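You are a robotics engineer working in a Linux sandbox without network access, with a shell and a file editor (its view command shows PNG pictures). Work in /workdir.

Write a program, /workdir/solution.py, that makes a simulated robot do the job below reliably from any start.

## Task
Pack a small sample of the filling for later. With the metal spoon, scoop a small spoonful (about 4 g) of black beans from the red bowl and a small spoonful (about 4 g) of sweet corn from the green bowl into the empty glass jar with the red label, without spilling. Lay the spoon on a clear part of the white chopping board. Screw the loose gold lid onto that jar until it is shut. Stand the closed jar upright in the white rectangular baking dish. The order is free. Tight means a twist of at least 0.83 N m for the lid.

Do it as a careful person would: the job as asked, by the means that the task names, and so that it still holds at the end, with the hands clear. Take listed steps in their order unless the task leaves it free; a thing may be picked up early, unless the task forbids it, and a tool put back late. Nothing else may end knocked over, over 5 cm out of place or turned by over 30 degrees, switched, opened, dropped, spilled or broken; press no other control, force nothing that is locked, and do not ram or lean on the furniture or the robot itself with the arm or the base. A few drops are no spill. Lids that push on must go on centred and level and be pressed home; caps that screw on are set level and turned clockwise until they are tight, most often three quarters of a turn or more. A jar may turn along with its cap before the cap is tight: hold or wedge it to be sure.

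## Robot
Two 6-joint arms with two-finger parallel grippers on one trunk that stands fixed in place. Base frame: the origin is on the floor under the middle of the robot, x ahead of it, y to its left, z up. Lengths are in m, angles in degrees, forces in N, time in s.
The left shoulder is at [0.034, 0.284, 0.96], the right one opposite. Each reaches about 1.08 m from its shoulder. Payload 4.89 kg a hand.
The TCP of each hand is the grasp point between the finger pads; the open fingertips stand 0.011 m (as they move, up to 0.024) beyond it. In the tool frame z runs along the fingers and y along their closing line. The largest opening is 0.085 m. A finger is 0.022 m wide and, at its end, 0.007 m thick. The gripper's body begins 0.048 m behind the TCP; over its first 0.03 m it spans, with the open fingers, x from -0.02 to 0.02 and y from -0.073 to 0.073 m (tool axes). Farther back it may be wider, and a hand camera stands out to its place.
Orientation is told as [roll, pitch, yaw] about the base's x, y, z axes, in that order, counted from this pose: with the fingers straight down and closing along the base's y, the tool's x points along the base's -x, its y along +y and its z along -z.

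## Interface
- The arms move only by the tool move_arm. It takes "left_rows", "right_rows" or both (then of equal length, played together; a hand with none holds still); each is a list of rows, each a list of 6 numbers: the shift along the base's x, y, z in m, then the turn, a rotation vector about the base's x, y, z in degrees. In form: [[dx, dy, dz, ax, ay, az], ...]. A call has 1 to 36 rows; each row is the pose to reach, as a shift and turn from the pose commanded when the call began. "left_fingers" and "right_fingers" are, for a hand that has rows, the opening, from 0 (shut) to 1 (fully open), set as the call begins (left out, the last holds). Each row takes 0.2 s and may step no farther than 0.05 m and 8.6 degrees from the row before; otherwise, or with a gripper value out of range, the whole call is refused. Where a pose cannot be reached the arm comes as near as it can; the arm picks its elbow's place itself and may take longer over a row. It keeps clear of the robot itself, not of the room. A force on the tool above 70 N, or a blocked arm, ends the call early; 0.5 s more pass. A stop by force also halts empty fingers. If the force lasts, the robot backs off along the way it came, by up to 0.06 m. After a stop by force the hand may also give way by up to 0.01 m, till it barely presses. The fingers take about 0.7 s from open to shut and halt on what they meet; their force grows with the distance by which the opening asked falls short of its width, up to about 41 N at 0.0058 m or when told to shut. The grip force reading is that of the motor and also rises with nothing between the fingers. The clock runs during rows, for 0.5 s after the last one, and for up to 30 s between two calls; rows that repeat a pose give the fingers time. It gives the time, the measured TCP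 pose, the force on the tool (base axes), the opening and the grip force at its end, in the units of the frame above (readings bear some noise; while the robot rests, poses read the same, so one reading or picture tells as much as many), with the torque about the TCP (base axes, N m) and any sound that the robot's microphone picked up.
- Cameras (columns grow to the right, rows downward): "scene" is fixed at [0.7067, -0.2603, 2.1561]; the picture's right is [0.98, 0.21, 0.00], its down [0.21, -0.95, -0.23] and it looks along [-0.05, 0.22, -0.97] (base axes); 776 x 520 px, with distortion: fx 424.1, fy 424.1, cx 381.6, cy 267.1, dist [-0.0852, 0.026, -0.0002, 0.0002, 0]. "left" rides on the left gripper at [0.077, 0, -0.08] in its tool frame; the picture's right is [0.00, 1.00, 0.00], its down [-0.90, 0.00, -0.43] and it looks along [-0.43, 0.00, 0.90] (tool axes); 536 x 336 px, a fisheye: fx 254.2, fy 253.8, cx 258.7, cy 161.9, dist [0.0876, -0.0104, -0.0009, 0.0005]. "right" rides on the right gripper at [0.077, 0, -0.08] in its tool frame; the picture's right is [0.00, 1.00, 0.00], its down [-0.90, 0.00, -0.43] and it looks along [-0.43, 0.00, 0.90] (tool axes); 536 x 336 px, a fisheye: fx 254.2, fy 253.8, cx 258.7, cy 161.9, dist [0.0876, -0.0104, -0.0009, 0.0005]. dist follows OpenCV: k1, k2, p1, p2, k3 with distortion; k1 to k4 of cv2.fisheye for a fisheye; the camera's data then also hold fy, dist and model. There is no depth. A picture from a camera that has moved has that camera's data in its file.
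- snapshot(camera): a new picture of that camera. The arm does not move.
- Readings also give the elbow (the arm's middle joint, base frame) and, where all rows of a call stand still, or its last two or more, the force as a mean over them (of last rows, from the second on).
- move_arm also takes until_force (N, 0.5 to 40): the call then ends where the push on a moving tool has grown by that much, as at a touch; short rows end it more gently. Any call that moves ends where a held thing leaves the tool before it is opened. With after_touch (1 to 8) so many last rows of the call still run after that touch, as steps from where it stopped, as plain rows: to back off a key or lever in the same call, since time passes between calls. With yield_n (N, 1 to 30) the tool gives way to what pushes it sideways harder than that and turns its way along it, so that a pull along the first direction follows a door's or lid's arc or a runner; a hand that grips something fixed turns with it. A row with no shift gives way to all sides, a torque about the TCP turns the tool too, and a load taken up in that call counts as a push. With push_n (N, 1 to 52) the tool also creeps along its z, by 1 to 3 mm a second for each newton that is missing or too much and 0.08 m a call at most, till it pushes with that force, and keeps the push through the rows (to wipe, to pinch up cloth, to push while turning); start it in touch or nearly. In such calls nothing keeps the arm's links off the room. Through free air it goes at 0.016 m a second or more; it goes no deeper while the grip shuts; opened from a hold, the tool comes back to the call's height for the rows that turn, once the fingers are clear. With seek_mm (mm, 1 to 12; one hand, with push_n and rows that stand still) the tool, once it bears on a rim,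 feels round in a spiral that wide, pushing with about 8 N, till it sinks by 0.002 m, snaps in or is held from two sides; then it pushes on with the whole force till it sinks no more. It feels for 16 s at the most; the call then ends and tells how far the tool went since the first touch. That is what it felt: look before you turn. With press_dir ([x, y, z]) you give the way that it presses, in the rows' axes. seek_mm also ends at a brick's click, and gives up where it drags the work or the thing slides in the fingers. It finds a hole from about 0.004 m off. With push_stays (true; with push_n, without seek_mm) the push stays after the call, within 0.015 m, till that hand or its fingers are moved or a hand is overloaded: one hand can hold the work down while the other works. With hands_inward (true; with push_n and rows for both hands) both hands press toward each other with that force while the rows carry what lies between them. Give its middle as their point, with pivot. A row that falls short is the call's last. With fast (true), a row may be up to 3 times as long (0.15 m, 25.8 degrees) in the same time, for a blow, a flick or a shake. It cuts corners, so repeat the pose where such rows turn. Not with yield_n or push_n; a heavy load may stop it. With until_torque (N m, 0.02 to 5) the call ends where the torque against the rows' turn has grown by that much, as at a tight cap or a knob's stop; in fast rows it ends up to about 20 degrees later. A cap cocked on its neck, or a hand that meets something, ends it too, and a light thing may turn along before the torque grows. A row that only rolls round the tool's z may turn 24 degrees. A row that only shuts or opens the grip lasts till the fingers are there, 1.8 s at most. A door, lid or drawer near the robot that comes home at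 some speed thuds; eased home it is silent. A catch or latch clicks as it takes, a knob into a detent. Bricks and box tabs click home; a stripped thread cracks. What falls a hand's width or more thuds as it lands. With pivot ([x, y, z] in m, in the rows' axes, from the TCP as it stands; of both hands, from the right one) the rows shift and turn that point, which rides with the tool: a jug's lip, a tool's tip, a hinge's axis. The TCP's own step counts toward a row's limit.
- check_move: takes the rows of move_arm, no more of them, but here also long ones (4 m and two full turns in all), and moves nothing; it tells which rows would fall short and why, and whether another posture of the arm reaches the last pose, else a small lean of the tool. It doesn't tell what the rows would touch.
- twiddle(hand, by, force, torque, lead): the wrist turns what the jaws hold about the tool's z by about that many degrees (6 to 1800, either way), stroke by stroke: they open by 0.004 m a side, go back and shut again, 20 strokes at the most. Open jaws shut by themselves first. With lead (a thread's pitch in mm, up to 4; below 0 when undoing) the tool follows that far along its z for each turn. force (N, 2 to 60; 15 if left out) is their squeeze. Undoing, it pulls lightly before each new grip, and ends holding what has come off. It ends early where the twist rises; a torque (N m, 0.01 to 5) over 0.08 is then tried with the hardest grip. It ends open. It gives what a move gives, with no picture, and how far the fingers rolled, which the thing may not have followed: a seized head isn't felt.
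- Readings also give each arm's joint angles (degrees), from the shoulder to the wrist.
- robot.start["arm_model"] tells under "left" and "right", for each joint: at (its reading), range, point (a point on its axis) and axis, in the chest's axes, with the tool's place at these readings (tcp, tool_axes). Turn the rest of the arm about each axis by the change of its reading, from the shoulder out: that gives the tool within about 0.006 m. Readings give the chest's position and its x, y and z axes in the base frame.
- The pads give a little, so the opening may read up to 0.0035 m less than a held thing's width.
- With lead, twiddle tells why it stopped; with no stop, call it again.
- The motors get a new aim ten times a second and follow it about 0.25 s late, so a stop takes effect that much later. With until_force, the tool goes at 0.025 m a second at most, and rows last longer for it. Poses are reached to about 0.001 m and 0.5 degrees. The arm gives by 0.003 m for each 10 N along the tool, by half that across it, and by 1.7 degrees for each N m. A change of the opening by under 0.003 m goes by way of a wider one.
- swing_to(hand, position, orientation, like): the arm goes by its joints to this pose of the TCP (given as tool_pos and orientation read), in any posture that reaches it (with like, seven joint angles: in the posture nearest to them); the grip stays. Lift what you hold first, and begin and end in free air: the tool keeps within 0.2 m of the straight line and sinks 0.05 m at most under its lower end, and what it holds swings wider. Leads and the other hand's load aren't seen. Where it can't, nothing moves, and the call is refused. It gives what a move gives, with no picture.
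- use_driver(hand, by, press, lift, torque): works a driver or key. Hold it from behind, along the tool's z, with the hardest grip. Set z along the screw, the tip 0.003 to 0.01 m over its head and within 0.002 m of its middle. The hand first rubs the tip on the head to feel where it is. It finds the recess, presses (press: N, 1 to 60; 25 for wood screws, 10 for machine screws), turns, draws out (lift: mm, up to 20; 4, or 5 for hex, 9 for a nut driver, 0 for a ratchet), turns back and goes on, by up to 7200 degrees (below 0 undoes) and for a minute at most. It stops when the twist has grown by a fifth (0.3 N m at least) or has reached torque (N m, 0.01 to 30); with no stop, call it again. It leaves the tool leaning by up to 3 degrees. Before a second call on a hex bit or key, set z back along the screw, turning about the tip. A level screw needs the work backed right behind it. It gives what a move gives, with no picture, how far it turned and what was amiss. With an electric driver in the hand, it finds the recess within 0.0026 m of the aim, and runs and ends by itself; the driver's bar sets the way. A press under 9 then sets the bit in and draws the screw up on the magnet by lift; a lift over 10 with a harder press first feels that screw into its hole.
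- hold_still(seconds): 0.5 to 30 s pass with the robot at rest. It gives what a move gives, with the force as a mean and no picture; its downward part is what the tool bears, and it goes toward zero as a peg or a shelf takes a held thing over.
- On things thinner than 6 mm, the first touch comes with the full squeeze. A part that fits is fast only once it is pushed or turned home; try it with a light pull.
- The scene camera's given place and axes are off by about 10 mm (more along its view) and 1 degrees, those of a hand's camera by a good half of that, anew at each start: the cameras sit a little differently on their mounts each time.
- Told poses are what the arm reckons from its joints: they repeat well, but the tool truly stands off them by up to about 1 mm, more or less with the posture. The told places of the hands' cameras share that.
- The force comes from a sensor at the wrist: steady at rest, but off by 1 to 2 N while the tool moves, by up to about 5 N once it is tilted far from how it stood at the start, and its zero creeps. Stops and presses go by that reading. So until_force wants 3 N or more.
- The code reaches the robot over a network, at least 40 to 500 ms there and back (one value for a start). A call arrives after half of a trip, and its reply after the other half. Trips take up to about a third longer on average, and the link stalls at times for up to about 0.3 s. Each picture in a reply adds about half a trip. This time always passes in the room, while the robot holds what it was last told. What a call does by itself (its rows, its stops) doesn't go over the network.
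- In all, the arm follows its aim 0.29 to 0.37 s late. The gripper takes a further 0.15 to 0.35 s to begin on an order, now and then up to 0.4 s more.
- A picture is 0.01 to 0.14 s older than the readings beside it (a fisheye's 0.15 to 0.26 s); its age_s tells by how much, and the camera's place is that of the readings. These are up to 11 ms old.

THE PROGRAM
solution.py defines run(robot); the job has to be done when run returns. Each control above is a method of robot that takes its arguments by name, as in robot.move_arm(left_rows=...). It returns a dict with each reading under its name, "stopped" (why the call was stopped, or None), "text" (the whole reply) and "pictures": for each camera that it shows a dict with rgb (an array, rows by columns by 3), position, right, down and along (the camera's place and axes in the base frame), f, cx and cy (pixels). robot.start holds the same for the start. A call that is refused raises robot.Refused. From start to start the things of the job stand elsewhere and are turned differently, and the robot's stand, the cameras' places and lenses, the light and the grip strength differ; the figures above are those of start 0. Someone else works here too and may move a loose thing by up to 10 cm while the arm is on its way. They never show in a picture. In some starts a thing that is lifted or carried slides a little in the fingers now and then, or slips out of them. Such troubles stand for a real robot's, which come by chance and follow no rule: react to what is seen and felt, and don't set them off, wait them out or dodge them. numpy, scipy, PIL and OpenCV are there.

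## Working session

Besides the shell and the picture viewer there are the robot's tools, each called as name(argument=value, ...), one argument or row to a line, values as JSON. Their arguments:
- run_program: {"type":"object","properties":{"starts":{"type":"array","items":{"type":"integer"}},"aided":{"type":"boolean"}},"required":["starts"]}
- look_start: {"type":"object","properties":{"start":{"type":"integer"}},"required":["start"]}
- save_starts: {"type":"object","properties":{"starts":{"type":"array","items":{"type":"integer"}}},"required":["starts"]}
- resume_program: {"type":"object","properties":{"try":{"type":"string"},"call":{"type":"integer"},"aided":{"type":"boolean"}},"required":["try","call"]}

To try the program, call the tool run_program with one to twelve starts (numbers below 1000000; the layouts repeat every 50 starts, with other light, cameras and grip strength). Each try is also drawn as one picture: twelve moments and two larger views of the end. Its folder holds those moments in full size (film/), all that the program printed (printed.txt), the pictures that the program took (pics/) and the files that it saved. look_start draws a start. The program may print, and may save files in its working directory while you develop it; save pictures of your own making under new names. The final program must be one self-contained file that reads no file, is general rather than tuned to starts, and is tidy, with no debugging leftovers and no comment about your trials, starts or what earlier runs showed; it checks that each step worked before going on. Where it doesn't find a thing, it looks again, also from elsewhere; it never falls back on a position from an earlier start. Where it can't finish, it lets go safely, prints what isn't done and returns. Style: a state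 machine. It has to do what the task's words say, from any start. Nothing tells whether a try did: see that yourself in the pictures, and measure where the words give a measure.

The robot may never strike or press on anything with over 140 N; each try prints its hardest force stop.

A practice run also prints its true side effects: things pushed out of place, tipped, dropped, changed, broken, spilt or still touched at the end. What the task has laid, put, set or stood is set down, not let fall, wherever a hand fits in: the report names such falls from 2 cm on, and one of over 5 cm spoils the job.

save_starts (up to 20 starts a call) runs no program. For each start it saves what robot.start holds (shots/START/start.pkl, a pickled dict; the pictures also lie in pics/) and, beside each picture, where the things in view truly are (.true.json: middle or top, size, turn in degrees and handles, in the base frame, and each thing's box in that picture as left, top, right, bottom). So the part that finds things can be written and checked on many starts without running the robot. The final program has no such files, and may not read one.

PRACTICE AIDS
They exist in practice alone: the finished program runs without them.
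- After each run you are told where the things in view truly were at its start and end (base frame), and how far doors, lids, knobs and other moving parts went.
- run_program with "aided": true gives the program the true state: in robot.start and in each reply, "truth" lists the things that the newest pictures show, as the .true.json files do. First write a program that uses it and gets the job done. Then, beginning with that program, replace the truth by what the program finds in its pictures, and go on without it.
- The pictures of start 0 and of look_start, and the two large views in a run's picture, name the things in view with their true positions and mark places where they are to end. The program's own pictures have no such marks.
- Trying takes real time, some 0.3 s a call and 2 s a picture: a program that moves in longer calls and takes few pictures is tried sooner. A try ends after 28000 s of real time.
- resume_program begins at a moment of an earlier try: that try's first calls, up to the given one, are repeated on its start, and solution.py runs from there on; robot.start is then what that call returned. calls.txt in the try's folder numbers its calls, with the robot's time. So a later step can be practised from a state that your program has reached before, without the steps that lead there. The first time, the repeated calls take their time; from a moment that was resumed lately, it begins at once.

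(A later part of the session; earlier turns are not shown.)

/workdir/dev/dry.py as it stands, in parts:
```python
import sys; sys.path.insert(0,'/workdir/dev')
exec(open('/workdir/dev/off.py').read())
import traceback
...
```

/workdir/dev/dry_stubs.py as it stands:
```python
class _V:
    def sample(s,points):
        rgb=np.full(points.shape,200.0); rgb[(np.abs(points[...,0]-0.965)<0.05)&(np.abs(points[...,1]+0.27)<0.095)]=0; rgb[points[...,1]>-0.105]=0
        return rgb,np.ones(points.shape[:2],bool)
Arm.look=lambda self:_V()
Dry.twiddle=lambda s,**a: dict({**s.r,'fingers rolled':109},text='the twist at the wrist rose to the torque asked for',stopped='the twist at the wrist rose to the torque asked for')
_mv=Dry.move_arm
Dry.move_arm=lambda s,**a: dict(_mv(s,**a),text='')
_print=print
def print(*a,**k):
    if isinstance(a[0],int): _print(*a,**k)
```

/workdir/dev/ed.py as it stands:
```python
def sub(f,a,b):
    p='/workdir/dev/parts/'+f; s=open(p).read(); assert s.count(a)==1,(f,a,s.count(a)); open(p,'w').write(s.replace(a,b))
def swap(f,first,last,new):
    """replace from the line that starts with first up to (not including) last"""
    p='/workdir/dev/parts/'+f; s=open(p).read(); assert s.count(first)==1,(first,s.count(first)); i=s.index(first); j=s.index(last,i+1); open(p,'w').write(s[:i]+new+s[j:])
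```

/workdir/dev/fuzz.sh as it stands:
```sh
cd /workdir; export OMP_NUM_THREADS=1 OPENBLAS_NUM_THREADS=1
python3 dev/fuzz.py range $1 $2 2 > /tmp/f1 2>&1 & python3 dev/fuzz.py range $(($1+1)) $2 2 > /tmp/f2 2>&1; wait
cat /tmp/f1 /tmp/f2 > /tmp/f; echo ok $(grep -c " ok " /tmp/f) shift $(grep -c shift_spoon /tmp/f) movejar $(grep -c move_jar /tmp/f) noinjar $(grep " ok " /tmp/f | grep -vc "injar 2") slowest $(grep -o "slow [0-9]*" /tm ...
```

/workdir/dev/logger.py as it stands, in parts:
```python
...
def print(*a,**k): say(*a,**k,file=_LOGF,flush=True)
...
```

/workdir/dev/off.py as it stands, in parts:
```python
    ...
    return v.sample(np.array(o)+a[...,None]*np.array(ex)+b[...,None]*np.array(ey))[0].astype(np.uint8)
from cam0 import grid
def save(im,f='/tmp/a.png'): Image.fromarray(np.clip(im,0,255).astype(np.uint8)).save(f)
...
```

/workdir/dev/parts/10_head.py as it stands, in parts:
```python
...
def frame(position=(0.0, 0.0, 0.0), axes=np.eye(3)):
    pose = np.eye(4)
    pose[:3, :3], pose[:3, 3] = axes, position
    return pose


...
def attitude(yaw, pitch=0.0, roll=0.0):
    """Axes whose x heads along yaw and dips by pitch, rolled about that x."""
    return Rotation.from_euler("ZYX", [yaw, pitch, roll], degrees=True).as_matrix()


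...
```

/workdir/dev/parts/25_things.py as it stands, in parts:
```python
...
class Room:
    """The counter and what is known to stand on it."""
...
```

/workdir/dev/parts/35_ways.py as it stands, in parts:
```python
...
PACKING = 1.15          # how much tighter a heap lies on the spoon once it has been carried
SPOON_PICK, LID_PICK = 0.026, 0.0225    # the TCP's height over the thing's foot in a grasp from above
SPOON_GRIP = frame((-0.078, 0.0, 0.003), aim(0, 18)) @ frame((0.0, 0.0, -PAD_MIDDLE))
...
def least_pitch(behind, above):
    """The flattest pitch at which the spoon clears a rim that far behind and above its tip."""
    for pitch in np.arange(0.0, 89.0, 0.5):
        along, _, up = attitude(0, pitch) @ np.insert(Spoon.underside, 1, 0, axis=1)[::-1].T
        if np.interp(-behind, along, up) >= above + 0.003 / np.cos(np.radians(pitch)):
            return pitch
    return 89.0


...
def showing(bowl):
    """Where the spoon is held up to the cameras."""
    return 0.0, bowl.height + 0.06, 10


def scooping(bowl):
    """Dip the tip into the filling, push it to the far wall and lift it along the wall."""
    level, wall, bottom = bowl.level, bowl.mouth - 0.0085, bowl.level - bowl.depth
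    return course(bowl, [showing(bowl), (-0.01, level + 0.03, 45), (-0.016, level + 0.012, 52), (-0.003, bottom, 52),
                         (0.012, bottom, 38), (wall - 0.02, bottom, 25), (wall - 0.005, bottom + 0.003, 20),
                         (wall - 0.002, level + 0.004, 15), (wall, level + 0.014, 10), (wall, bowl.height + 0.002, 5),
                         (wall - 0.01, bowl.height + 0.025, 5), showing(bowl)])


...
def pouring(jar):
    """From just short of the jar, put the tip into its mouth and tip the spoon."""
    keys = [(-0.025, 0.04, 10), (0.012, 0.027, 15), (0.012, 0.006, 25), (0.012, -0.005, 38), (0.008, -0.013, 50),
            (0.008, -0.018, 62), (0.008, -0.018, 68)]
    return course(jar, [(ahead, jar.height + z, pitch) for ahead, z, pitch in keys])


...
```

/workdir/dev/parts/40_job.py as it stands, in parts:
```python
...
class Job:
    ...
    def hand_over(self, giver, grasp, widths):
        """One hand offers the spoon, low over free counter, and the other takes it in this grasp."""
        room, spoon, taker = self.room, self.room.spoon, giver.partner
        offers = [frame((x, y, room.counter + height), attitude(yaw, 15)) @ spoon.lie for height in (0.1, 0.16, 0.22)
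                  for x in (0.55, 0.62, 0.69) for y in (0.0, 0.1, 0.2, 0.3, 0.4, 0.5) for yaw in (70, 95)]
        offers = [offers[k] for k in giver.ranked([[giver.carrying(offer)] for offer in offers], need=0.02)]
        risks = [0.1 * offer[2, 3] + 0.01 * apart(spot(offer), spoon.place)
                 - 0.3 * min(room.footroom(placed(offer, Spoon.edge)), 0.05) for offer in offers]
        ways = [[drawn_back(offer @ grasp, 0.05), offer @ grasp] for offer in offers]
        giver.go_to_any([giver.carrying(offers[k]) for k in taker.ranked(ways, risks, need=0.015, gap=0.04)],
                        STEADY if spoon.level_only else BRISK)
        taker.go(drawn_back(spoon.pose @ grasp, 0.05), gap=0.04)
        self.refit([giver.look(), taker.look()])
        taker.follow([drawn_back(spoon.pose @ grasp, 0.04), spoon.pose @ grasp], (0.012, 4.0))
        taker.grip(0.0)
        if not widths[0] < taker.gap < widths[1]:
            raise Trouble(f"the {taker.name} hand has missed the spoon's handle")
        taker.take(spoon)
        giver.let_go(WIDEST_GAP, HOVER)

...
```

View /tmp/a.png

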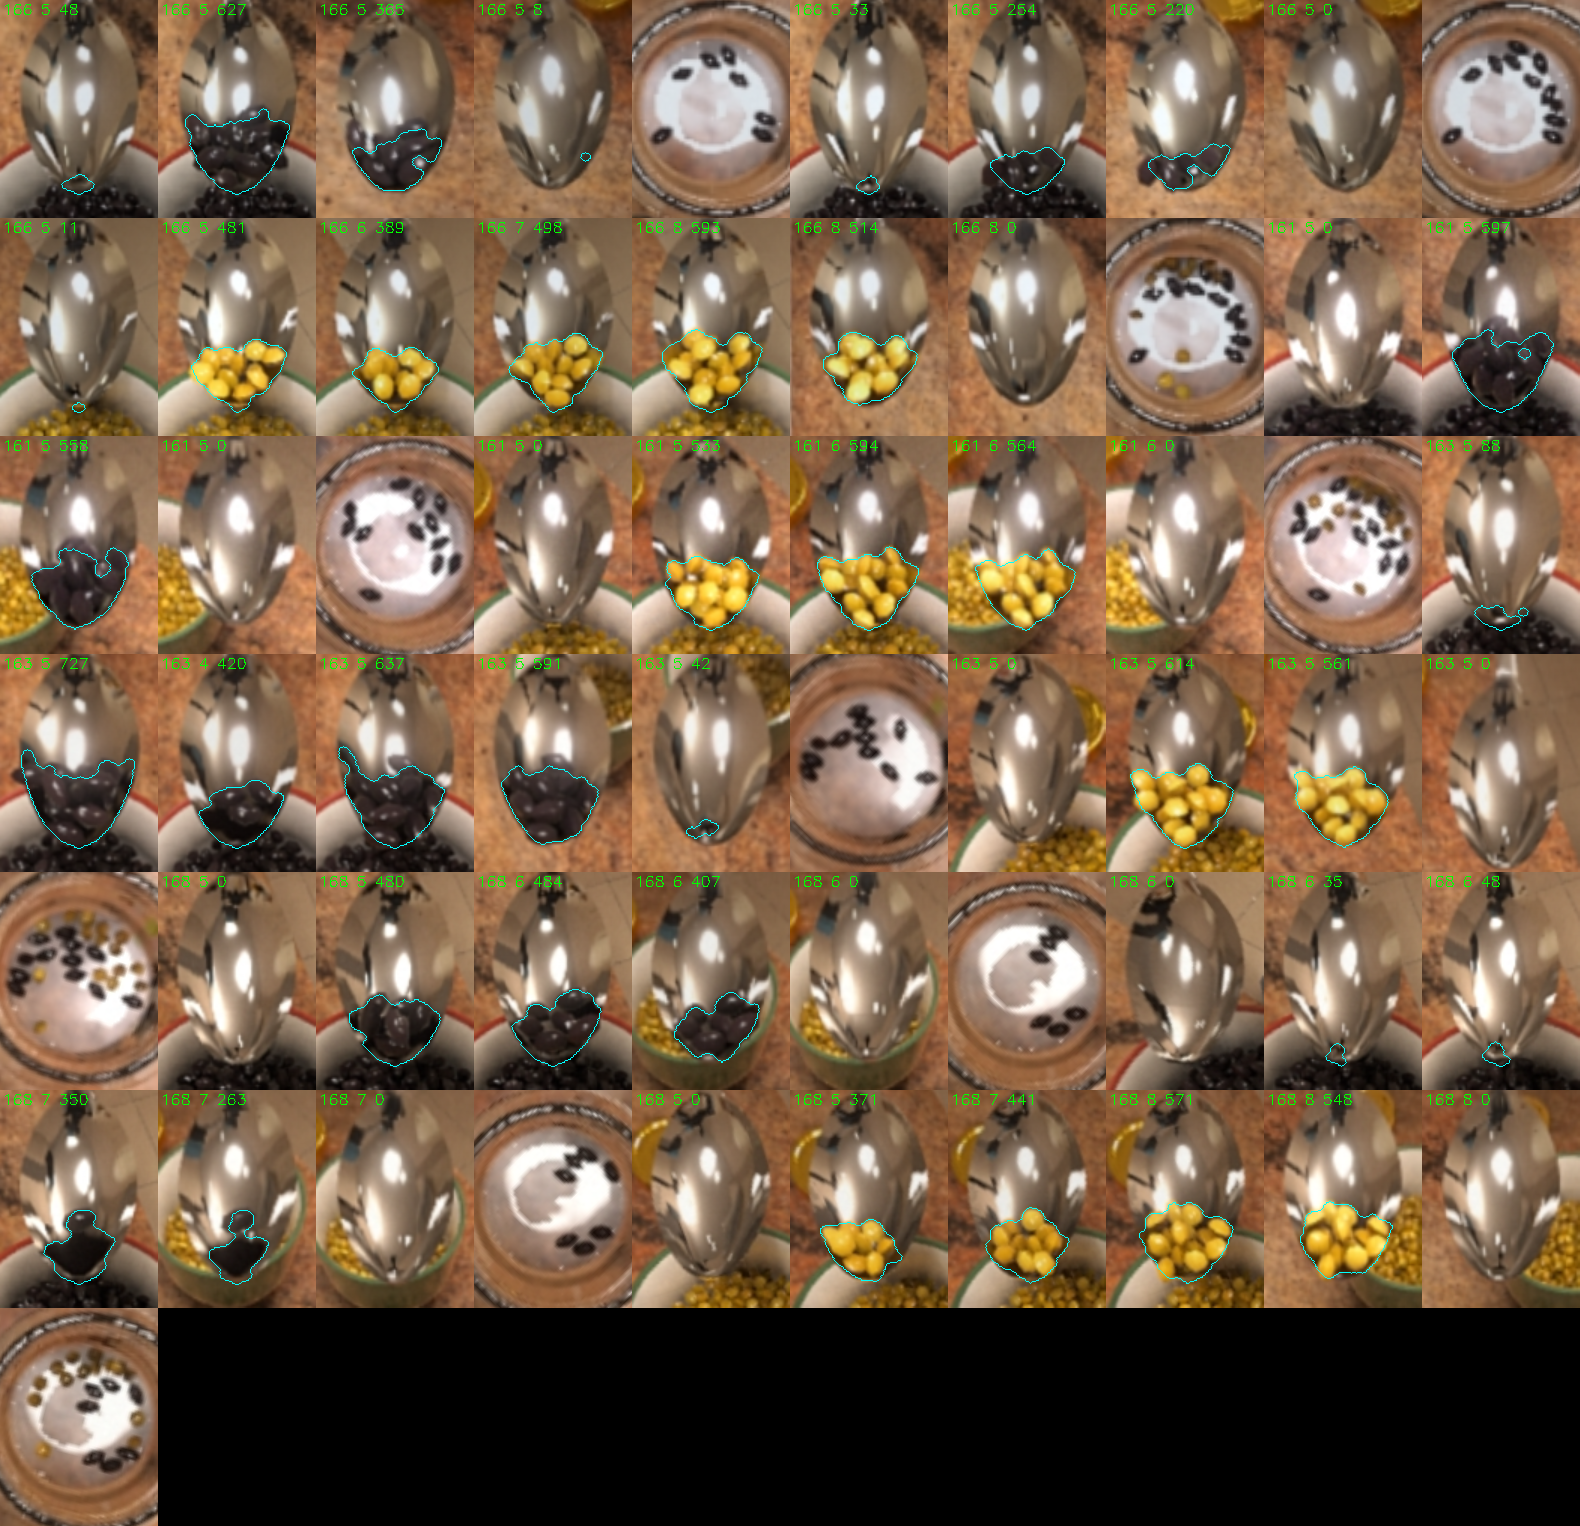

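```bash
cd /workdir; cp -r dev/parts dev/parts_035; cat > /tmp/e3.py <<'E'
exec(open('/workdir/dev/ed.py').read())
W='35_ways.py'
sub(W,'''SPOON_PICK, LID_PICK =''','''CARRY_PITCH = -5        # a load is carried with the tip a little up, so that it lies in the spoon's hollow
SPOON_PICK, LID_PICK =''')
sub(W,'for pitch in np.arange(0.0, 89.0, 0.5):','for pitch in np.arange(CARRY_PITCH, 89.0, 0.5):')
sub(W,'return 0.0, bowl.height + 0.06, 10','return 0.0, bowl.height + 0.06, CARRY_PITCH')
sub(W,'(wall - 0.01, bowl.height + 0.025, 5), showing(bowl)])','(wall - 0.01, bowl.height + 0.025, 0), showing(bowl)])')
sub(W,'''    keys = [(-0.025, 0.04, 10), (0.012, 0.027, 15), (0.012, 0.006, 25), (0.012, -0.005, 38), (0.008, -0.013, 50),
            (0.008, -0.018, 62), (0.008, -0.018, 68)]
''','''    keys = [(-0.025, 0.05, CARRY_PITCH), (0.012, 0.03, 0), (0.012, 0.006, 20), (0.012, -0.005, 38),
            (0.008, -0.013, 50), (0.008, -0.018, 62), (0.008, -0.018, 68)]
''')
sub('40_job.py','''        offers = [frame((x, y, room.counter + height), attitude(yaw, 15)) @ spoon.lie for height in (0.1, 0.16, 0.22)
                  for x in''','''        pitch = 0 if spoon.level_only else 15
        offers = [frame((x, y, room.counter + height), attitude(yaw, pitch)) @ spoon.lie for height in (0.1, 0.16, 0.22)
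                  for x in''')
E
python3 /tmp/e3.py; timeout 560 sh dev/fuzz.sh 3000 3050; python3 - <<'E'
exec(open('/workdir/dev/off.py').read().replace('from cam0 import grid',''))
r=Room(0.91); print(pouring(r.jar)[:22].round(4))
E
```

```text
ok 42 shift 0 movejar 16 noinjar 0 slowest slow 60
3002 FAIL loop move_jar pour move_jar pour | moved None move_jar move_jar move_jar move_jar move_jar move_jar move_jar move_jar move_jar | injar 1 slow 5 | spoon 0.50 0.58 beans 0.62 0.26 corn 0.68 -0.22 jar 0.50 -0.06 lid 0.55 -0.25 dish 0.89 0.28
3038 FAIL loop pour move_jar pour move_jar | moved lid move_jar move_jar move_jar move_jar move_jar move_jar move_jar move_jar move_jar move_jar | injar 1 slow 6 | spoon 0.57 0.41 beans 0.56 0.18 corn 0.68 -0.31 jar 0.60 -0.14 lid 0.59 -0.42 dish 0.8
3001 FAIL loop pour move_jar pour move_jar | moved lid move_jar pass_back move_jar move_jar move_jar move_jar move_jar move_jar move_jar move_jar | injar 0 slow 6 | spoon 0.53 0.37 beans 0.57 0.01 corn 0.64 -0.15 jar 0.50 -0.15 lid 0.49 -0.39 dish 0.
3023 FAIL move_jar: no hand can carry the jar | moved None | injar 0 slow 4 | spoon 0.51 0.53 beans 0.49 0.14 corn 0.59 -0.11 jar 0.63 0.21 lid 0.55 -0.25 dish 0.94 0.29
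3010 FAIL move_jar: no hand can carry the jar | moved None | injar 1 slow 1 | spoon 0.62 0.44 beans 0.64 0.19 corn 0.71 -0.15 jar 0.52 0.10 lid 0.60 -0.25 dish 0.91 0.25
3011 FAIL move_jar: no hand can carry the jar | moved None | injar 1 slow 2 | spoon 0.62 0.30 beans 0.59 0.05 corn 0.71 -0.28 jar 0.65 -0.13 lid 0.60 -0.35 dish 0.95 0.10
3012 FAIL move_jar: no hand can carry the jar | moved beans | injar 0 slow 1 | spoon 0.59 0.56 beans 0.76 0.42 corn 0.72 -0.06 jar 0.62 0.15 lid 0.60 -0.25 dish 0.97 0.28
3000 FAIL move_jar: no hand can carry the jar | moved jar move_jar | injar 0 slow 11 | spoon 0.58 0.38 beans 0.70 0.32 corn 0.73 -0.34 jar 0.69 0.19 lid 0.60 -0.30 dish 0.92 0.19
[[-0.025   0.208  -5.      0.    ]
 [-0.0204  0.2055 -4.375   0.    ]
 [-0.0158  0.203  -3.75    0.    ]
 [-0.0111  0.2005 -3.125   0.    ]
 [-0.0065  0.198  -2.5     0.    ]
 [-0.0019  0.1955 -1.875   0.    ]
 [ 0.0028  0.193  -1.25    0.    ]
 [ 0.0074  0.1905 -0.625   0.    ]
 [ 0.012   0.188   0.      0.    ]
 [ 0.012   0.1832  4.      0.    ]
 [ 0.012   0.1784  8.      0.    ]
 [ 0.012   0.1736 12.      0.    ]
 [ 0.012   0.1688 16.      0.    ]
 [ 0.012   0.164  20.      0.    ]
 [ 0.012   0.1612 24.5     0.    ]
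 [ 0.012   0.1585 29.      0.    ]
 [ 0.012   0.1558 33.5     0.    ]
 [ 0.012   0.153  38.      0.    ]
 [ 0.0107  0.1503 42.      0.    ]
 [ 0.0093  0.1477 47.      0.    ]
 [ 0.008   0.145  52.5     0.    ]
 [ 0.008   0.1433 54.      0.    ]]
```

```bash
cd /workdir; cat dev/fuzz.py | cut -c1-260; sed -n 28,80p dev/dry.py | cut -c1-220; for d in runs/02[4-9]* runs/03[145]*; do [ -f $d/log.txt ] && grep -A1 "^== pour" $d/log.txt | grep refit | sed -E 's/.*turn \[ *([-0-9.]+) +([-0-9.]+).*/\2/' | tr '\n' ' '; done; echo
```

```text
"""fuzz.py first last : random layouts, kinematics only"""
import sys; ARGS=sys.argv[1:]; __name__='fuzz'
exec(open('/workdir/dev/dry.py').read())
ROOM=Room(0.91)
def rim(n,P):
    th=getattr(ROOM,n); return placed(P,Spoon.edge) if n=='spoon' else placed(P,circle(th.radius,0,24)) if hasattr(th,'radius') else placed(P,np.concatenate(mirrored(strokes(th.edge,longest=0.02)[:,0],*QUARTERS)))
def free(T,n,P,margin):
    r=Room(0.91)
    for m,p in T.items():
        if m!=n: getattr(r,m).rest=p@frame((-0.02*(m=='board'),0,0))
    pts=rim(n,P); return r.footroom(np.vstack([pts,spot(P)]))>margin and pts[:,0].min()>T['front']+0.015 if 'front' in T else None
def layout(rng):
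    x0,y0=rng.choice([0.5,0.55,0.55,0.6,0.6]),rng.choice([-0.25,-0.25,-0.3,-0.3,-0.3,-0.35])
    T={'lid':frame((x0,y0,0.91)),'board':frame((x0+0.36,y0+0.03,0.91),attitude(-88))}
    def ok(n,P,margin):
        r=Room(0.91)
        for m,p in T.items():
            if m!=n: getattr(r,m).rest=p@frame((-0.02*(m=='board'),0,0))
        pts=rim(n,P); return r.footroom(np.vstack([pts,spot(P)]))>margin and pts[:,0].min()>x0-0.125 and pts[:,0].max()<1.13+0.05*(n in('dish','board'))
    for n,dx,dy in (('dish',(0.27,0.41),(0.42,0.59)),('spoon',(-0.08,0.12),(0.64,0.85)),('beans',(-0.06,0.12),(0.36,0.7)),('corn',(-0.05,0.14),(-0.05,0.21)),('jar',(-0.08,0.16),(0.06,0.46))):
        for _ in range(300):
            P=frame((x0+rng.uniform(*dx),y0+rng.uniform(*dy),0.91),attitude(rng.uniform(0,360) if n in('dish','spoon') else 0))
            if ok(n,P,0.035): T[n]=P; break
        else: return layout(rng)
    moved=None
    if rng.random()<0.6:
        n=rng.choice(['spoon','spoon','spoon','jar','jar','lid','lid','beans','corn'])
        for _ in range(100):
            P=shifted(T[n],heading(rng.uniform(0,360))*rng.uniform(0.05,0.1))@frame(axes=attitude(rng.uniform(-25,25)*(n=='spoon')))
            if ok(n,P,0.01): T[n]=P; moved=n; break
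    return T,moved,x0-0.14
def fuzz(seed,verbose=False):
    global calibrate
    rng=np.random.default_rng(seed); T,moved,front=layout(rng)
    rb=Dry(seed%20); job=Job(rb); job.room.counter=0.91; JOB[:]=[job]; SEEN[0]=0; SEENJ.clear()
    for n,p in T.items(): getattr(job.room,n).rest=p@frame((-0.02*(n=='board'),0,0))
    bare=np.array([(x,y,0.91) for x in np.arange(front+0.02,1.0,0.02) for y in np.arange(-0.5,0.66,0.02)]); bare=bare[[job.room.footroom(p)>0.02 for p in bare]]
    calibrate=lambda *a:({'left':0,'right':0},0.91,bare)
    def refit(views):
        if job.room.spoon.carrier is job.right and not hasattr(job,'slid'):
            job.slid=True; pads=frame(PAD_MIDDLE*UP)
            job.right.hold=pads@frame(axes=attitude(0,rng.normal(0,5)))@np.linalg.inv(pads)@job.right.hold@frame((rng.normal(0,0.002),0,0),attitude(0,0,rng.normal(0,9)))
    job.locate=lambda *a,**k: True; job.refit=refit
    state=job.survey; out=[]; fail=None; slow=0
    while state:
        rb.state=state.__name__; t=time.process_time()
        try: state=state()
        except Trouble as e:
            fail=f'{rb.state}: {e}'
            if verbose: traceback.print_exc(limit=-4)
            break
        out.append(rb.state); slow=max(slow,time.process_time()-t)
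        if len(out)>25: fail='loop '+' '.join(out[-4:]); break
    odd=[s for s in out if s in('shift_spoon','move_jar','retake_lid','pass_back')]
    print(seed,'FAIL '+fail if fail else 'ok','| moved',moved,*odd,'| injar',len(SEENJ),'slow %.0f'%slow,('| '+' '.join('%s %.2f %.2f'%(n,*spot(T[n])[:2]) for n in('spoon','beans','corn','jar','lid','dish'))) if fail else '',flush=True)
    return job
if ARGS:
    seeds=range(int(ARGS[1]),int(ARGS[2]),int(ARGS[3])) if ARGS[0]=='range' else map(int,ARGS)
    for s in seeds: fuzz(s,ARGS[0]!='range')
    state=job.survey; out=[]
    while state:
        rb.state=state.__name__; r0=rb.rows; t=time.time()
        try: state=state()
        except Trouble as e: out.append(f'FAIL {rb.state}: {e}'); break
        out.append(f'{rb.state[:9]} {rb.rows-r0}'+(f'({time.time()-t:.0f}s)' if time.time()-t>2.5 else ''))
        if len(out)>30: break
    print(k,' | '.join(out),'injar',len(SEENJ),flush=True); SEENJ.clear(); return job
Arm.look=lambda self:None; Arm.view_of=lambda *a:None
close_up=lambda jar,view:(np.zeros(3),np.eye(3),1.0)
SEEN=[0]
def load_on(p,v,f):
    if JOB[0].link.robot.state=='pour':
        SEEN[0]+=1
        if SEEN[0]%2==0: return 0
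    return 620
def mass_in(*a): SEENJ.append(1); return 4.0
SEENJ=[]
calibrate=lambda *a:({'left':0,'right':0},0.91,np.array([(x,y,0.91) for x in np.arange(0.5,0.8,0.02) for y in np.arange(-0.5,0.6,0.02)]))
if os.path.exists('/workdir/dev/dry_stubs.py'): exec(open('/workdir/dev/dry_stubs.py').read())
if __name__=='__main__':
    seed=int(os.environ.get('SEED',0))
    for k in map(int,sys.argv[1:]): dry(k,np.random.default_rng(seed*100+k) if seed else None)
-1.2 2. 0.8 0.6 0.8 -0.7 0.8 1.4 -0.4 2. 1.4 3.2 -0.3 6.5 0.3 0.4 -2.4 -1.8 1. -1.1 -2.1 -0.7 1.7 -1. -1.4 0. -0.4 -0.7 -0.4 -0.4 -1. -0.7 -0.4 0.4 -1. 1.2 0.4 -0.7 3.2 0.7 0.7 1.8 -2.1 1.5 -1.7 -0.3 1.1 -0.8 5.3 1.2 1. 2.1 9.6 2.4 -2.4 1.9 -1. -1.4 
```

```bash
cd /workdir; ls dev dev/parts runs | head -120; wc -l dev/parts/*; diff -r dev/parts dev/parts_035
```

```text
dev:
brief.sh
build.py
cam0.py
collect.py
crop.py
dry.py
dry_stubs.py
dryall.sh
e1.py
e2.py
e3.py
e4.py
e5.py
e6.py
e7.py
ed.py
fallback_030.py
fuzz.py
fuzz.sh
injar.py
kin.py
lib0.py
loads.py
logger.py
mont.py
moved.py
off.py
parts
parts_035
sc.py
x_cheap.py
x_corn.py
x_dump.py
x_flip.py
x_injar.py
x_lid.py
x_probe.py
x_weigh.py

dev/parts:
10_head.py
20_camera.py
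25_things.py
27_find.py
30_arm.py
35_ways.py
40_job.py

runs:
002_start3
003_start12
004_start17
005_start15
005_start17
006_start17
007_start17
008_start13
009_start17
010_start3
012_start50
012_start52
013_start51
013_start54
013_start55
013_start57
013_start58
013_start60
013_start62
013_start66
013_start68
013_start69
014_start50
014_start51
015_start52
015_start53
016_start50
016_start60
017_start57
017_start58
017_start60
017_start63
018_start63
019_start0
020_start51
020_start52
021_start54
021_start55
021_start57
021_start63
022_start55
023_start105
023_start51
023_start53
023_start55
023_start56
023_start59
024_start58
024_start60
024_start61
024_start64
025_start110
025_start58
025_start64
025_start69
026_start58
026_start64
027_start50
028_start50
029_start112
029_start117
029_start58
029_start64
030_start112
030_start60
031_start103
031_start106
032_start106
033_start106
034_start150
  123 dev/parts/10_head.py
  200 dev/parts/20_camera.py
  225 dev/parts/25_things.py
  155 dev/parts/27_find.py
  390 dev/parts/30_arm.py
  144 dev/parts/35_ways.py
  720 dev/parts/40_job.py
 1957 total
diff -r dev/parts/35_ways.py dev/parts_035/35_ways.py
6d5
< CARRY_PITCH = -5        # a load is carried with the tip a little up, so that it lies in the spoon's hollow
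29c28
<     for pitch in np.arange(CARRY_PITCH, 89.0, 0.5):
---
>     for pitch in np.arange(0.0, 89.0, 0.5):
52c51
<     return 0.0, bowl.height + 0.06, CARRY_PITCH
---
>     return 0.0, bowl.height + 0.06, 10
61c60
<                          (wall - 0.01, bowl.height + 0.025, 0), showing(bowl)])
---
>                          (wall - 0.01, bowl.height + 0.025, 5), showing(bowl)])
73,74c72,73
<     keys = [(-0.025, 0.05, CARRY_PITCH), (0.012, 0.03, 0), (0.012, 0.006, 20), (0.012, -0.005, 38),
<             (0.008, -0.013, 50), (0.008, -0.018, 62), (0.008, -0.018, 68)]
---
>     keys = [(-0.025, 0.04, 10), (0.012, 0.027, 15), (0.012, 0.006, 25), (0.012, -0.005, 38), (0.008, -0.013, 50),
>             (0.008, -0.018, 62), (0.008, -0.018, 68)]
diff -r dev/parts/40_job.py dev/parts_035/40_job.py
255,256c255
<         pitch = 0 if spoon.level_only else 15
<         offers = [frame((x, y, room.counter + height), attitude(yaw, pitch)) @ spoon.lie for height in (0.1, 0.16, 0.22)
---
>         offers = [frame((x, y, room.counter + height), attitude(yaw, 15)) @ spoon.lie for height in (0.1, 0.16, 0.22)
```

```bash
cd /workdir; cat dev/parts/10_head.py dev/parts/35_ways.py
```

```text
"""Spoon beans and corn into a jar, lay the spoon on the board, shut the jar, stand it in the dish.

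The job is a state machine (class Job).  Both hand cameras calibrate themselves on the
pattern of the counter; every thing is found in their pictures and looked at again just
before it is used.  The left hand picks the spoon up and passes it to the right hand,
which scoops, pours and lays it down.  The left hand holds the jar while the right hand
screws the lid on.  Lengths are in m, angles in degrees, forces in N, masses in g.
A pose is a 4 x 4 matrix in the base frame.
"""
import collections
import contextlib
import itertools
import time

import cv2
import numpy as np
from scipy import ndimage
from scipy.optimize import least_squares
from scipy.spatial.transform import Rotation, Slerp

UP = np.array([0.0, 0.0, 1.0])
FINGERS_DOWN = np.diag([-1.0, 1.0, -1.0])


class Trouble(Exception):
    """A step cannot be done as things stand."""


class OutOfReach(Trouble):
    """No pose or route keeps within the joints' ranges and clear of the room."""


class Lost(Trouble):
    """A thing is not where it was thought to be."""

    def __init__(self, thing, how):
        super().__init__(f"the {thing.name} {how}")
        self.thing = thing


# ---------------------------------------------------------------- geometry

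def frame(position=(0.0, 0.0, 0.0), axes=np.eye(3)):
    pose = np.eye(4)
    pose[:3, :3], pose[:3, 3] = axes, position
    return pose


def spot(pose):
    return pose[..., :3, 3]


def placed(pose, points):
    """Points that are given in the axes of a pose (or of many), in the base frame."""
    return np.asarray(points) @ pose[..., :3, :3].swapaxes(-1, -2) + spot(pose)[..., None, :]


def shifted(pose, shift):
    return frame(shift) @ pose


def raised(pose, height):
    return shifted(pose, height * UP)


def drawn_back(pose, distance):
    return pose @ frame((0.0, 0.0, -distance))


def attitude(yaw, pitch=0.0, roll=0.0):
    """Axes whose x heads along yaw and dips by pitch, rolled about that x."""
    return Rotation.from_euler("ZYX", [yaw, pitch, roll], degrees=True).as_matrix()


def aim(yaw, dip, roll=0.0):
    """Tool axes: the fingers head along yaw and dip; with no roll the camera is on top."""
    return attitude(yaw, dip, roll) @ np.array([[0.0, 0.0, 1.0], [0.0, -1.0, 0.0], [1.0, 0.0, 0.0]])


def heading(yaw):
    return np.array([np.cos(np.radians(yaw)), np.sin(np.radians(yaw)), 0.0])


def bearing(vector):
    return float(np.degrees(np.arctan2(vector[1], vector[0])))


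def at_height(xy, z):
    return np.array([xy[0], xy[1], z], float)


def apart(a, b):
    """Distance between two places as seen from above."""
    return float(np.hypot(a[0] - b[0], a[1] - b[1]))


def strides(poses):
    """Lengths and turns of the steps between successive poses."""
    poses = np.asarray(poses)
    cosine = (np.einsum("nij,nij->n", poses[1:, :3, :3], poses[:-1, :3, :3]) - 1) / 2
    return np.linalg.norm(np.diff(spot(poses), axis=0), axis=1), np.degrees(np.arccos(np.clip(cosine, -1, 1)))


def between(poses, marks, wanted):
    """Poses at the wanted marks, along a way that passes the given poses at their marks."""
    poses, wanted = np.asarray(poses), np.clip(wanted, marks[0], marks[-1])
    result = np.tile(np.eye(4), (len(wanted), 1, 1))
    result[:, :3, :3] = Slerp(marks, Rotation.from_matrix(poses[:, :3, :3]))(wanted).as_matrix()
    result[:, :3, 3] = np.column_stack([np.interp(wanted, marks, values) for values in spot(poses).T])
    return result


def paced(poses, step, swing):
    """Marks that count the steps along a way, where a step may be that long and turn that far."""
    lengths, turns = strides(poses)
    return np.r_[0.0, np.cumsum(np.maximum(lengths / step, turns / swing) + 1e-6)]


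def subdivided(poses, step=0.015, swing=6.0):
    marks = paced(poses, step, swing)
    return between(poses, marks, np.union1d(marks, np.arange(0.0, marks[-1])))


# ---------------------------------------------------------------- ways of the spoon

SPOONFUL = 4.0
SCATTER = 110           # square mm that a gram of either filling covers in a single layer
PACKING = 1.15          # how much tighter a heap lies on the spoon once it has been carried
CARRY_PITCH = -5        # a load is carried with the tip a little up, so that it lies in the spoon's hollow
SPOON_PICK, LID_PICK = 0.026, 0.0225    # the TCP's height over the thing's foot in a grasp from above
SPOON_GRIP = frame((-0.078, 0.0, 0.003), aim(0, 18)) @ frame((0.0, 0.0, -PAD_MIDDLE))


def spoon_grasp(x=0.0, tilt=0.0, turn=0.0):
    """The tool's pose, in the axes of the lying spoon, that pinches its handle at x, tilted about the handle."""
    handle = np.interp(x, Spoon.edge[:, 0], Spoon.edge[:, 2])
    lift = SPOON_PICK - handle + 0.015 * abs(np.sin(np.radians(tilt)))
    return frame((x, 0.0, handle), attitude(0, 0, tilt)) @ frame(lift * UP, aim(turn, 90))


def jar_grip(yaw, dip, roll=180):
    """The tool's pose, in the jar's axes, that grips its body from the side."""
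    return drawn_back(frame((0.082 + 0.0003 * dip) * UP, aim(yaw, dip, roll)), 0.00022 * dip)


def spoon_at(tip, yaw, pitch, roll=0.0):
    return frame(tip, attitude(yaw, pitch, roll)) @ frame(-Spoon.tip)


def least_pitch(behind, above):
    """The flattest pitch at which the spoon clears a rim that far behind and above its tip."""
    for pitch in np.arange(CARRY_PITCH, 89.0, 0.5):
        along, _, up = attitude(0, pitch) @ np.insert(Spoon.underside, 1, 0, axis=1)[::-1].T
        if np.interp(-behind, along, up) >= above + 0.003 / np.cos(np.radians(pitch)):
            return pitch
    return 89.0


def course(vessel, keys):
    """Fill in a course of the tip (rows: ahead of the axis, height, pitch, roll) so that it clears the rim."""
    keys = np.array([(*key, 0.0)[:4] for key in keys])
    marks = np.r_[0, np.cumsum(np.ceil(np.abs(np.diff(keys, axis=0) / (0.005, 0.005, 5, 10)).max(1)))]
    rows = np.column_stack([np.interp(np.arange(marks[-1] + 1), marks, values) for values in keys.T])
    rows[:, 2] = [max(pitch, least_pitch(ahead + vessel.mouth, vessel.height - z)) for ahead, z, pitch, _ in rows]
    return rows


def spoon_way(vessel, yaw, rows):
    return np.array([spoon_at(vessel.place + ahead * heading(yaw) + z * UP, yaw, pitch, roll)
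                     for ahead, z, pitch, roll in rows])


def showing(bowl):
    """Where the spoon is held up to the cameras."""
    return 0.0, bowl.height + 0.06, CARRY_PITCH


def scooping(bowl):
    """Dip the tip into the filling, push it to the far wall and lift it along the wall."""
    level, wall, bottom = bowl.level, bowl.mouth - 0.0085, bowl.level - bowl.depth
    return course(bowl, [showing(bowl), (-0.01, level + 0.03, 45), (-0.016, level + 0.012, 52), (-0.003, bottom, 52),
                         (0.012, bottom, 38), (wall - 0.02, bottom, 25), (wall - 0.005, bottom + 0.003, 20),
                         (wall - 0.002, level + 0.004, 15), (wall, level + 0.014, 10), (wall, bowl.height + 0.002, 5),
                         (wall - 0.01, bowl.height + 0.025, 0), showing(bowl)])


def emptying(bowl, winding):
    """Roll the spoon over, low in the bowl, so that its load falls back."""
    low = (0.02, bowl.level + 0.024, 35)
    return course(bowl, [showing(bowl), low, (*low, -80 * winding), (0.01, bowl.height + 0.02, 25, -30 * winding),
                         showing(bowl)])


def pouring(jar):
    """From just short of the jar, put the tip into its mouth and tip the spoon."""
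    keys = [(-0.025, 0.05, CARRY_PITCH), (0.012, 0.03, 0), (0.012, 0.006, 20), (0.012, -0.005, 38),
            (0.008, -0.013, 50), (0.008, -0.018, 62), (0.008, -0.018, 68)]
    return course(jar, [(ahead, jar.height + z, pitch) for ahead, z, pitch in keys])


def clear_places(board, view):
    """Poses in which the spoon lies on bare board, each with its distance from all else."""
    chart = Chart((-0.16, -0.136), (0.16, 0.136), 0.002)
    rgb, seen = view.sample(placed(board.pose, chart.points(board.height)))
    bare = seen & (rgb[..., 2] > 0.6 * np.median(rgb[seen][:, 2]))
    free = chart.step * ndimage.distance_transform_edt(np.pad(bare, 1))[1:-1, 1:-1]
    outline = np.concatenate(mirrored(Spoon.edge, (1, -1, 1)))
    for x, y, yaw in itertools.product(np.linspace(-0.12, 0.12, 17), np.linspace(-0.1, 0.1, 17), range(0, 360, 15)):
        pose = frame((x, y, board.height), attitude(yaw))
        margin = ndimage.map_coordinates(free, chart.cell(placed(pose, outline)).T, order=0).min()
        if margin > 0.008:
            yield board.pose @ pose, margin


def laying(hold, rest, pitch):
    """The tool's way to lay the spoon: its bowl is set down first, then the handle turns down between the pads."""
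    from_hub = frame(-Spoon.hub) @ np.linalg.inv(hold) @ frame(PAD_MIDDLE * UP)
    rocked = [rest @ frame(Spoon.hub, attitude(0, angle)) @ from_hub for angle in np.linspace(pitch, 7, 4)]
    way = [drawn_back(frame(spot(pads), rocked[0][:3, :3]), PAD_MIDDLE) for pads in rocked]
    return [raised(way[0], 0.05), *way]


def over_jar(place, yaw, height):
    """The tool's pose that holds the lid's lower edge that high over the rim of a jar at this place."""
    return frame(place + (Jar.height + LID_PICK + height) * UP, aim(yaw, 90))


def disk(cells):
    return cv2.getStructuringElement(cv2.MORPH_ELLIPSE, (cells, cells))


def load_mask(spoon_pose, view, filling):
    """A chart of the spoon's bowl, and where on it the filling lies; reflections in its back part are left out."""
    chart = Chart((0.03, -0.026), (0.102, 0.026), 0.0005)
    points = chart.points(0.013)
    rim = np.concatenate([Spoon.edge[10:], (Spoon.edge[10:] * (1, -1, 1))[::-1]])
    inside = cv2.fillPoly(np.zeros(chart.shape, np.uint8), [np.round(chart.cell(rim)[:, ::-1]).astype(np.int32)], 1) > 0
    if filling == "black":
        light = view.sample(placed(spoon_pose, points))[0][..., :2].mean(2) + 6
        covered = light < 0.6 * np.median(light[inside & (points[..., 0] < 0.06)])
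    else:
        covered = view.sample(placed(spoon_pose, points), view.tints[filling])[0] > 0.5
    covered = ndimage.binary_opening(ndimage.binary_closing(covered, disk(7)) & inside, disk(7))
    return chart, ndimage.binary_propagation(covered & (points[..., 0] > 0.07), mask=covered)


def load_on(spoon_pose, view, filling):
    """The area of the spoon's bowl that the filling covers, in square mm."""
    chart, covered = load_mask(spoon_pose, view, filling)
    return float(covered.sum() * (1000 * chart.step) ** 2)


def mass_in(jar, view, bowl):
    """The mass of this bowl's filling that lies scattered on the jar's floor, as seen through its mouth."""
    chart = Chart.around((0.0, 0.0), 0.04, 0.0005)
    points = chart.points(0.008)
    inside = np.linalg.norm(points[..., :2], axis=2) < 0.034
    red, green, blue = np.moveaxis(np.log(view.sample(placed(jar.pose, points))[0] + 6), 2, 0)
    if bowl.filling == "black":
        floor = cv2.morphologyEx(red, cv2.MORPH_CLOSE, disk(31))
        covered = red < np.minimum(floor - 0.42, np.median(red[inside]) - 0.25)
    else:
        yellowness = green - blue - 0.5 * (red - green)
        covered = yellowness > np.percentile(yellowness[inside], 35) + 0.15
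    covered = ndimage.binary_opening(ndimage.binary_closing(covered, disk(5)) & inside, disk(7))
    patches = np.bincount(ndimage.label(covered)[0].ravel())[1:] * (1000 * chart.step) ** 2
    return float(np.maximum(patches / SCATTER, bowl.piece).sum())
```

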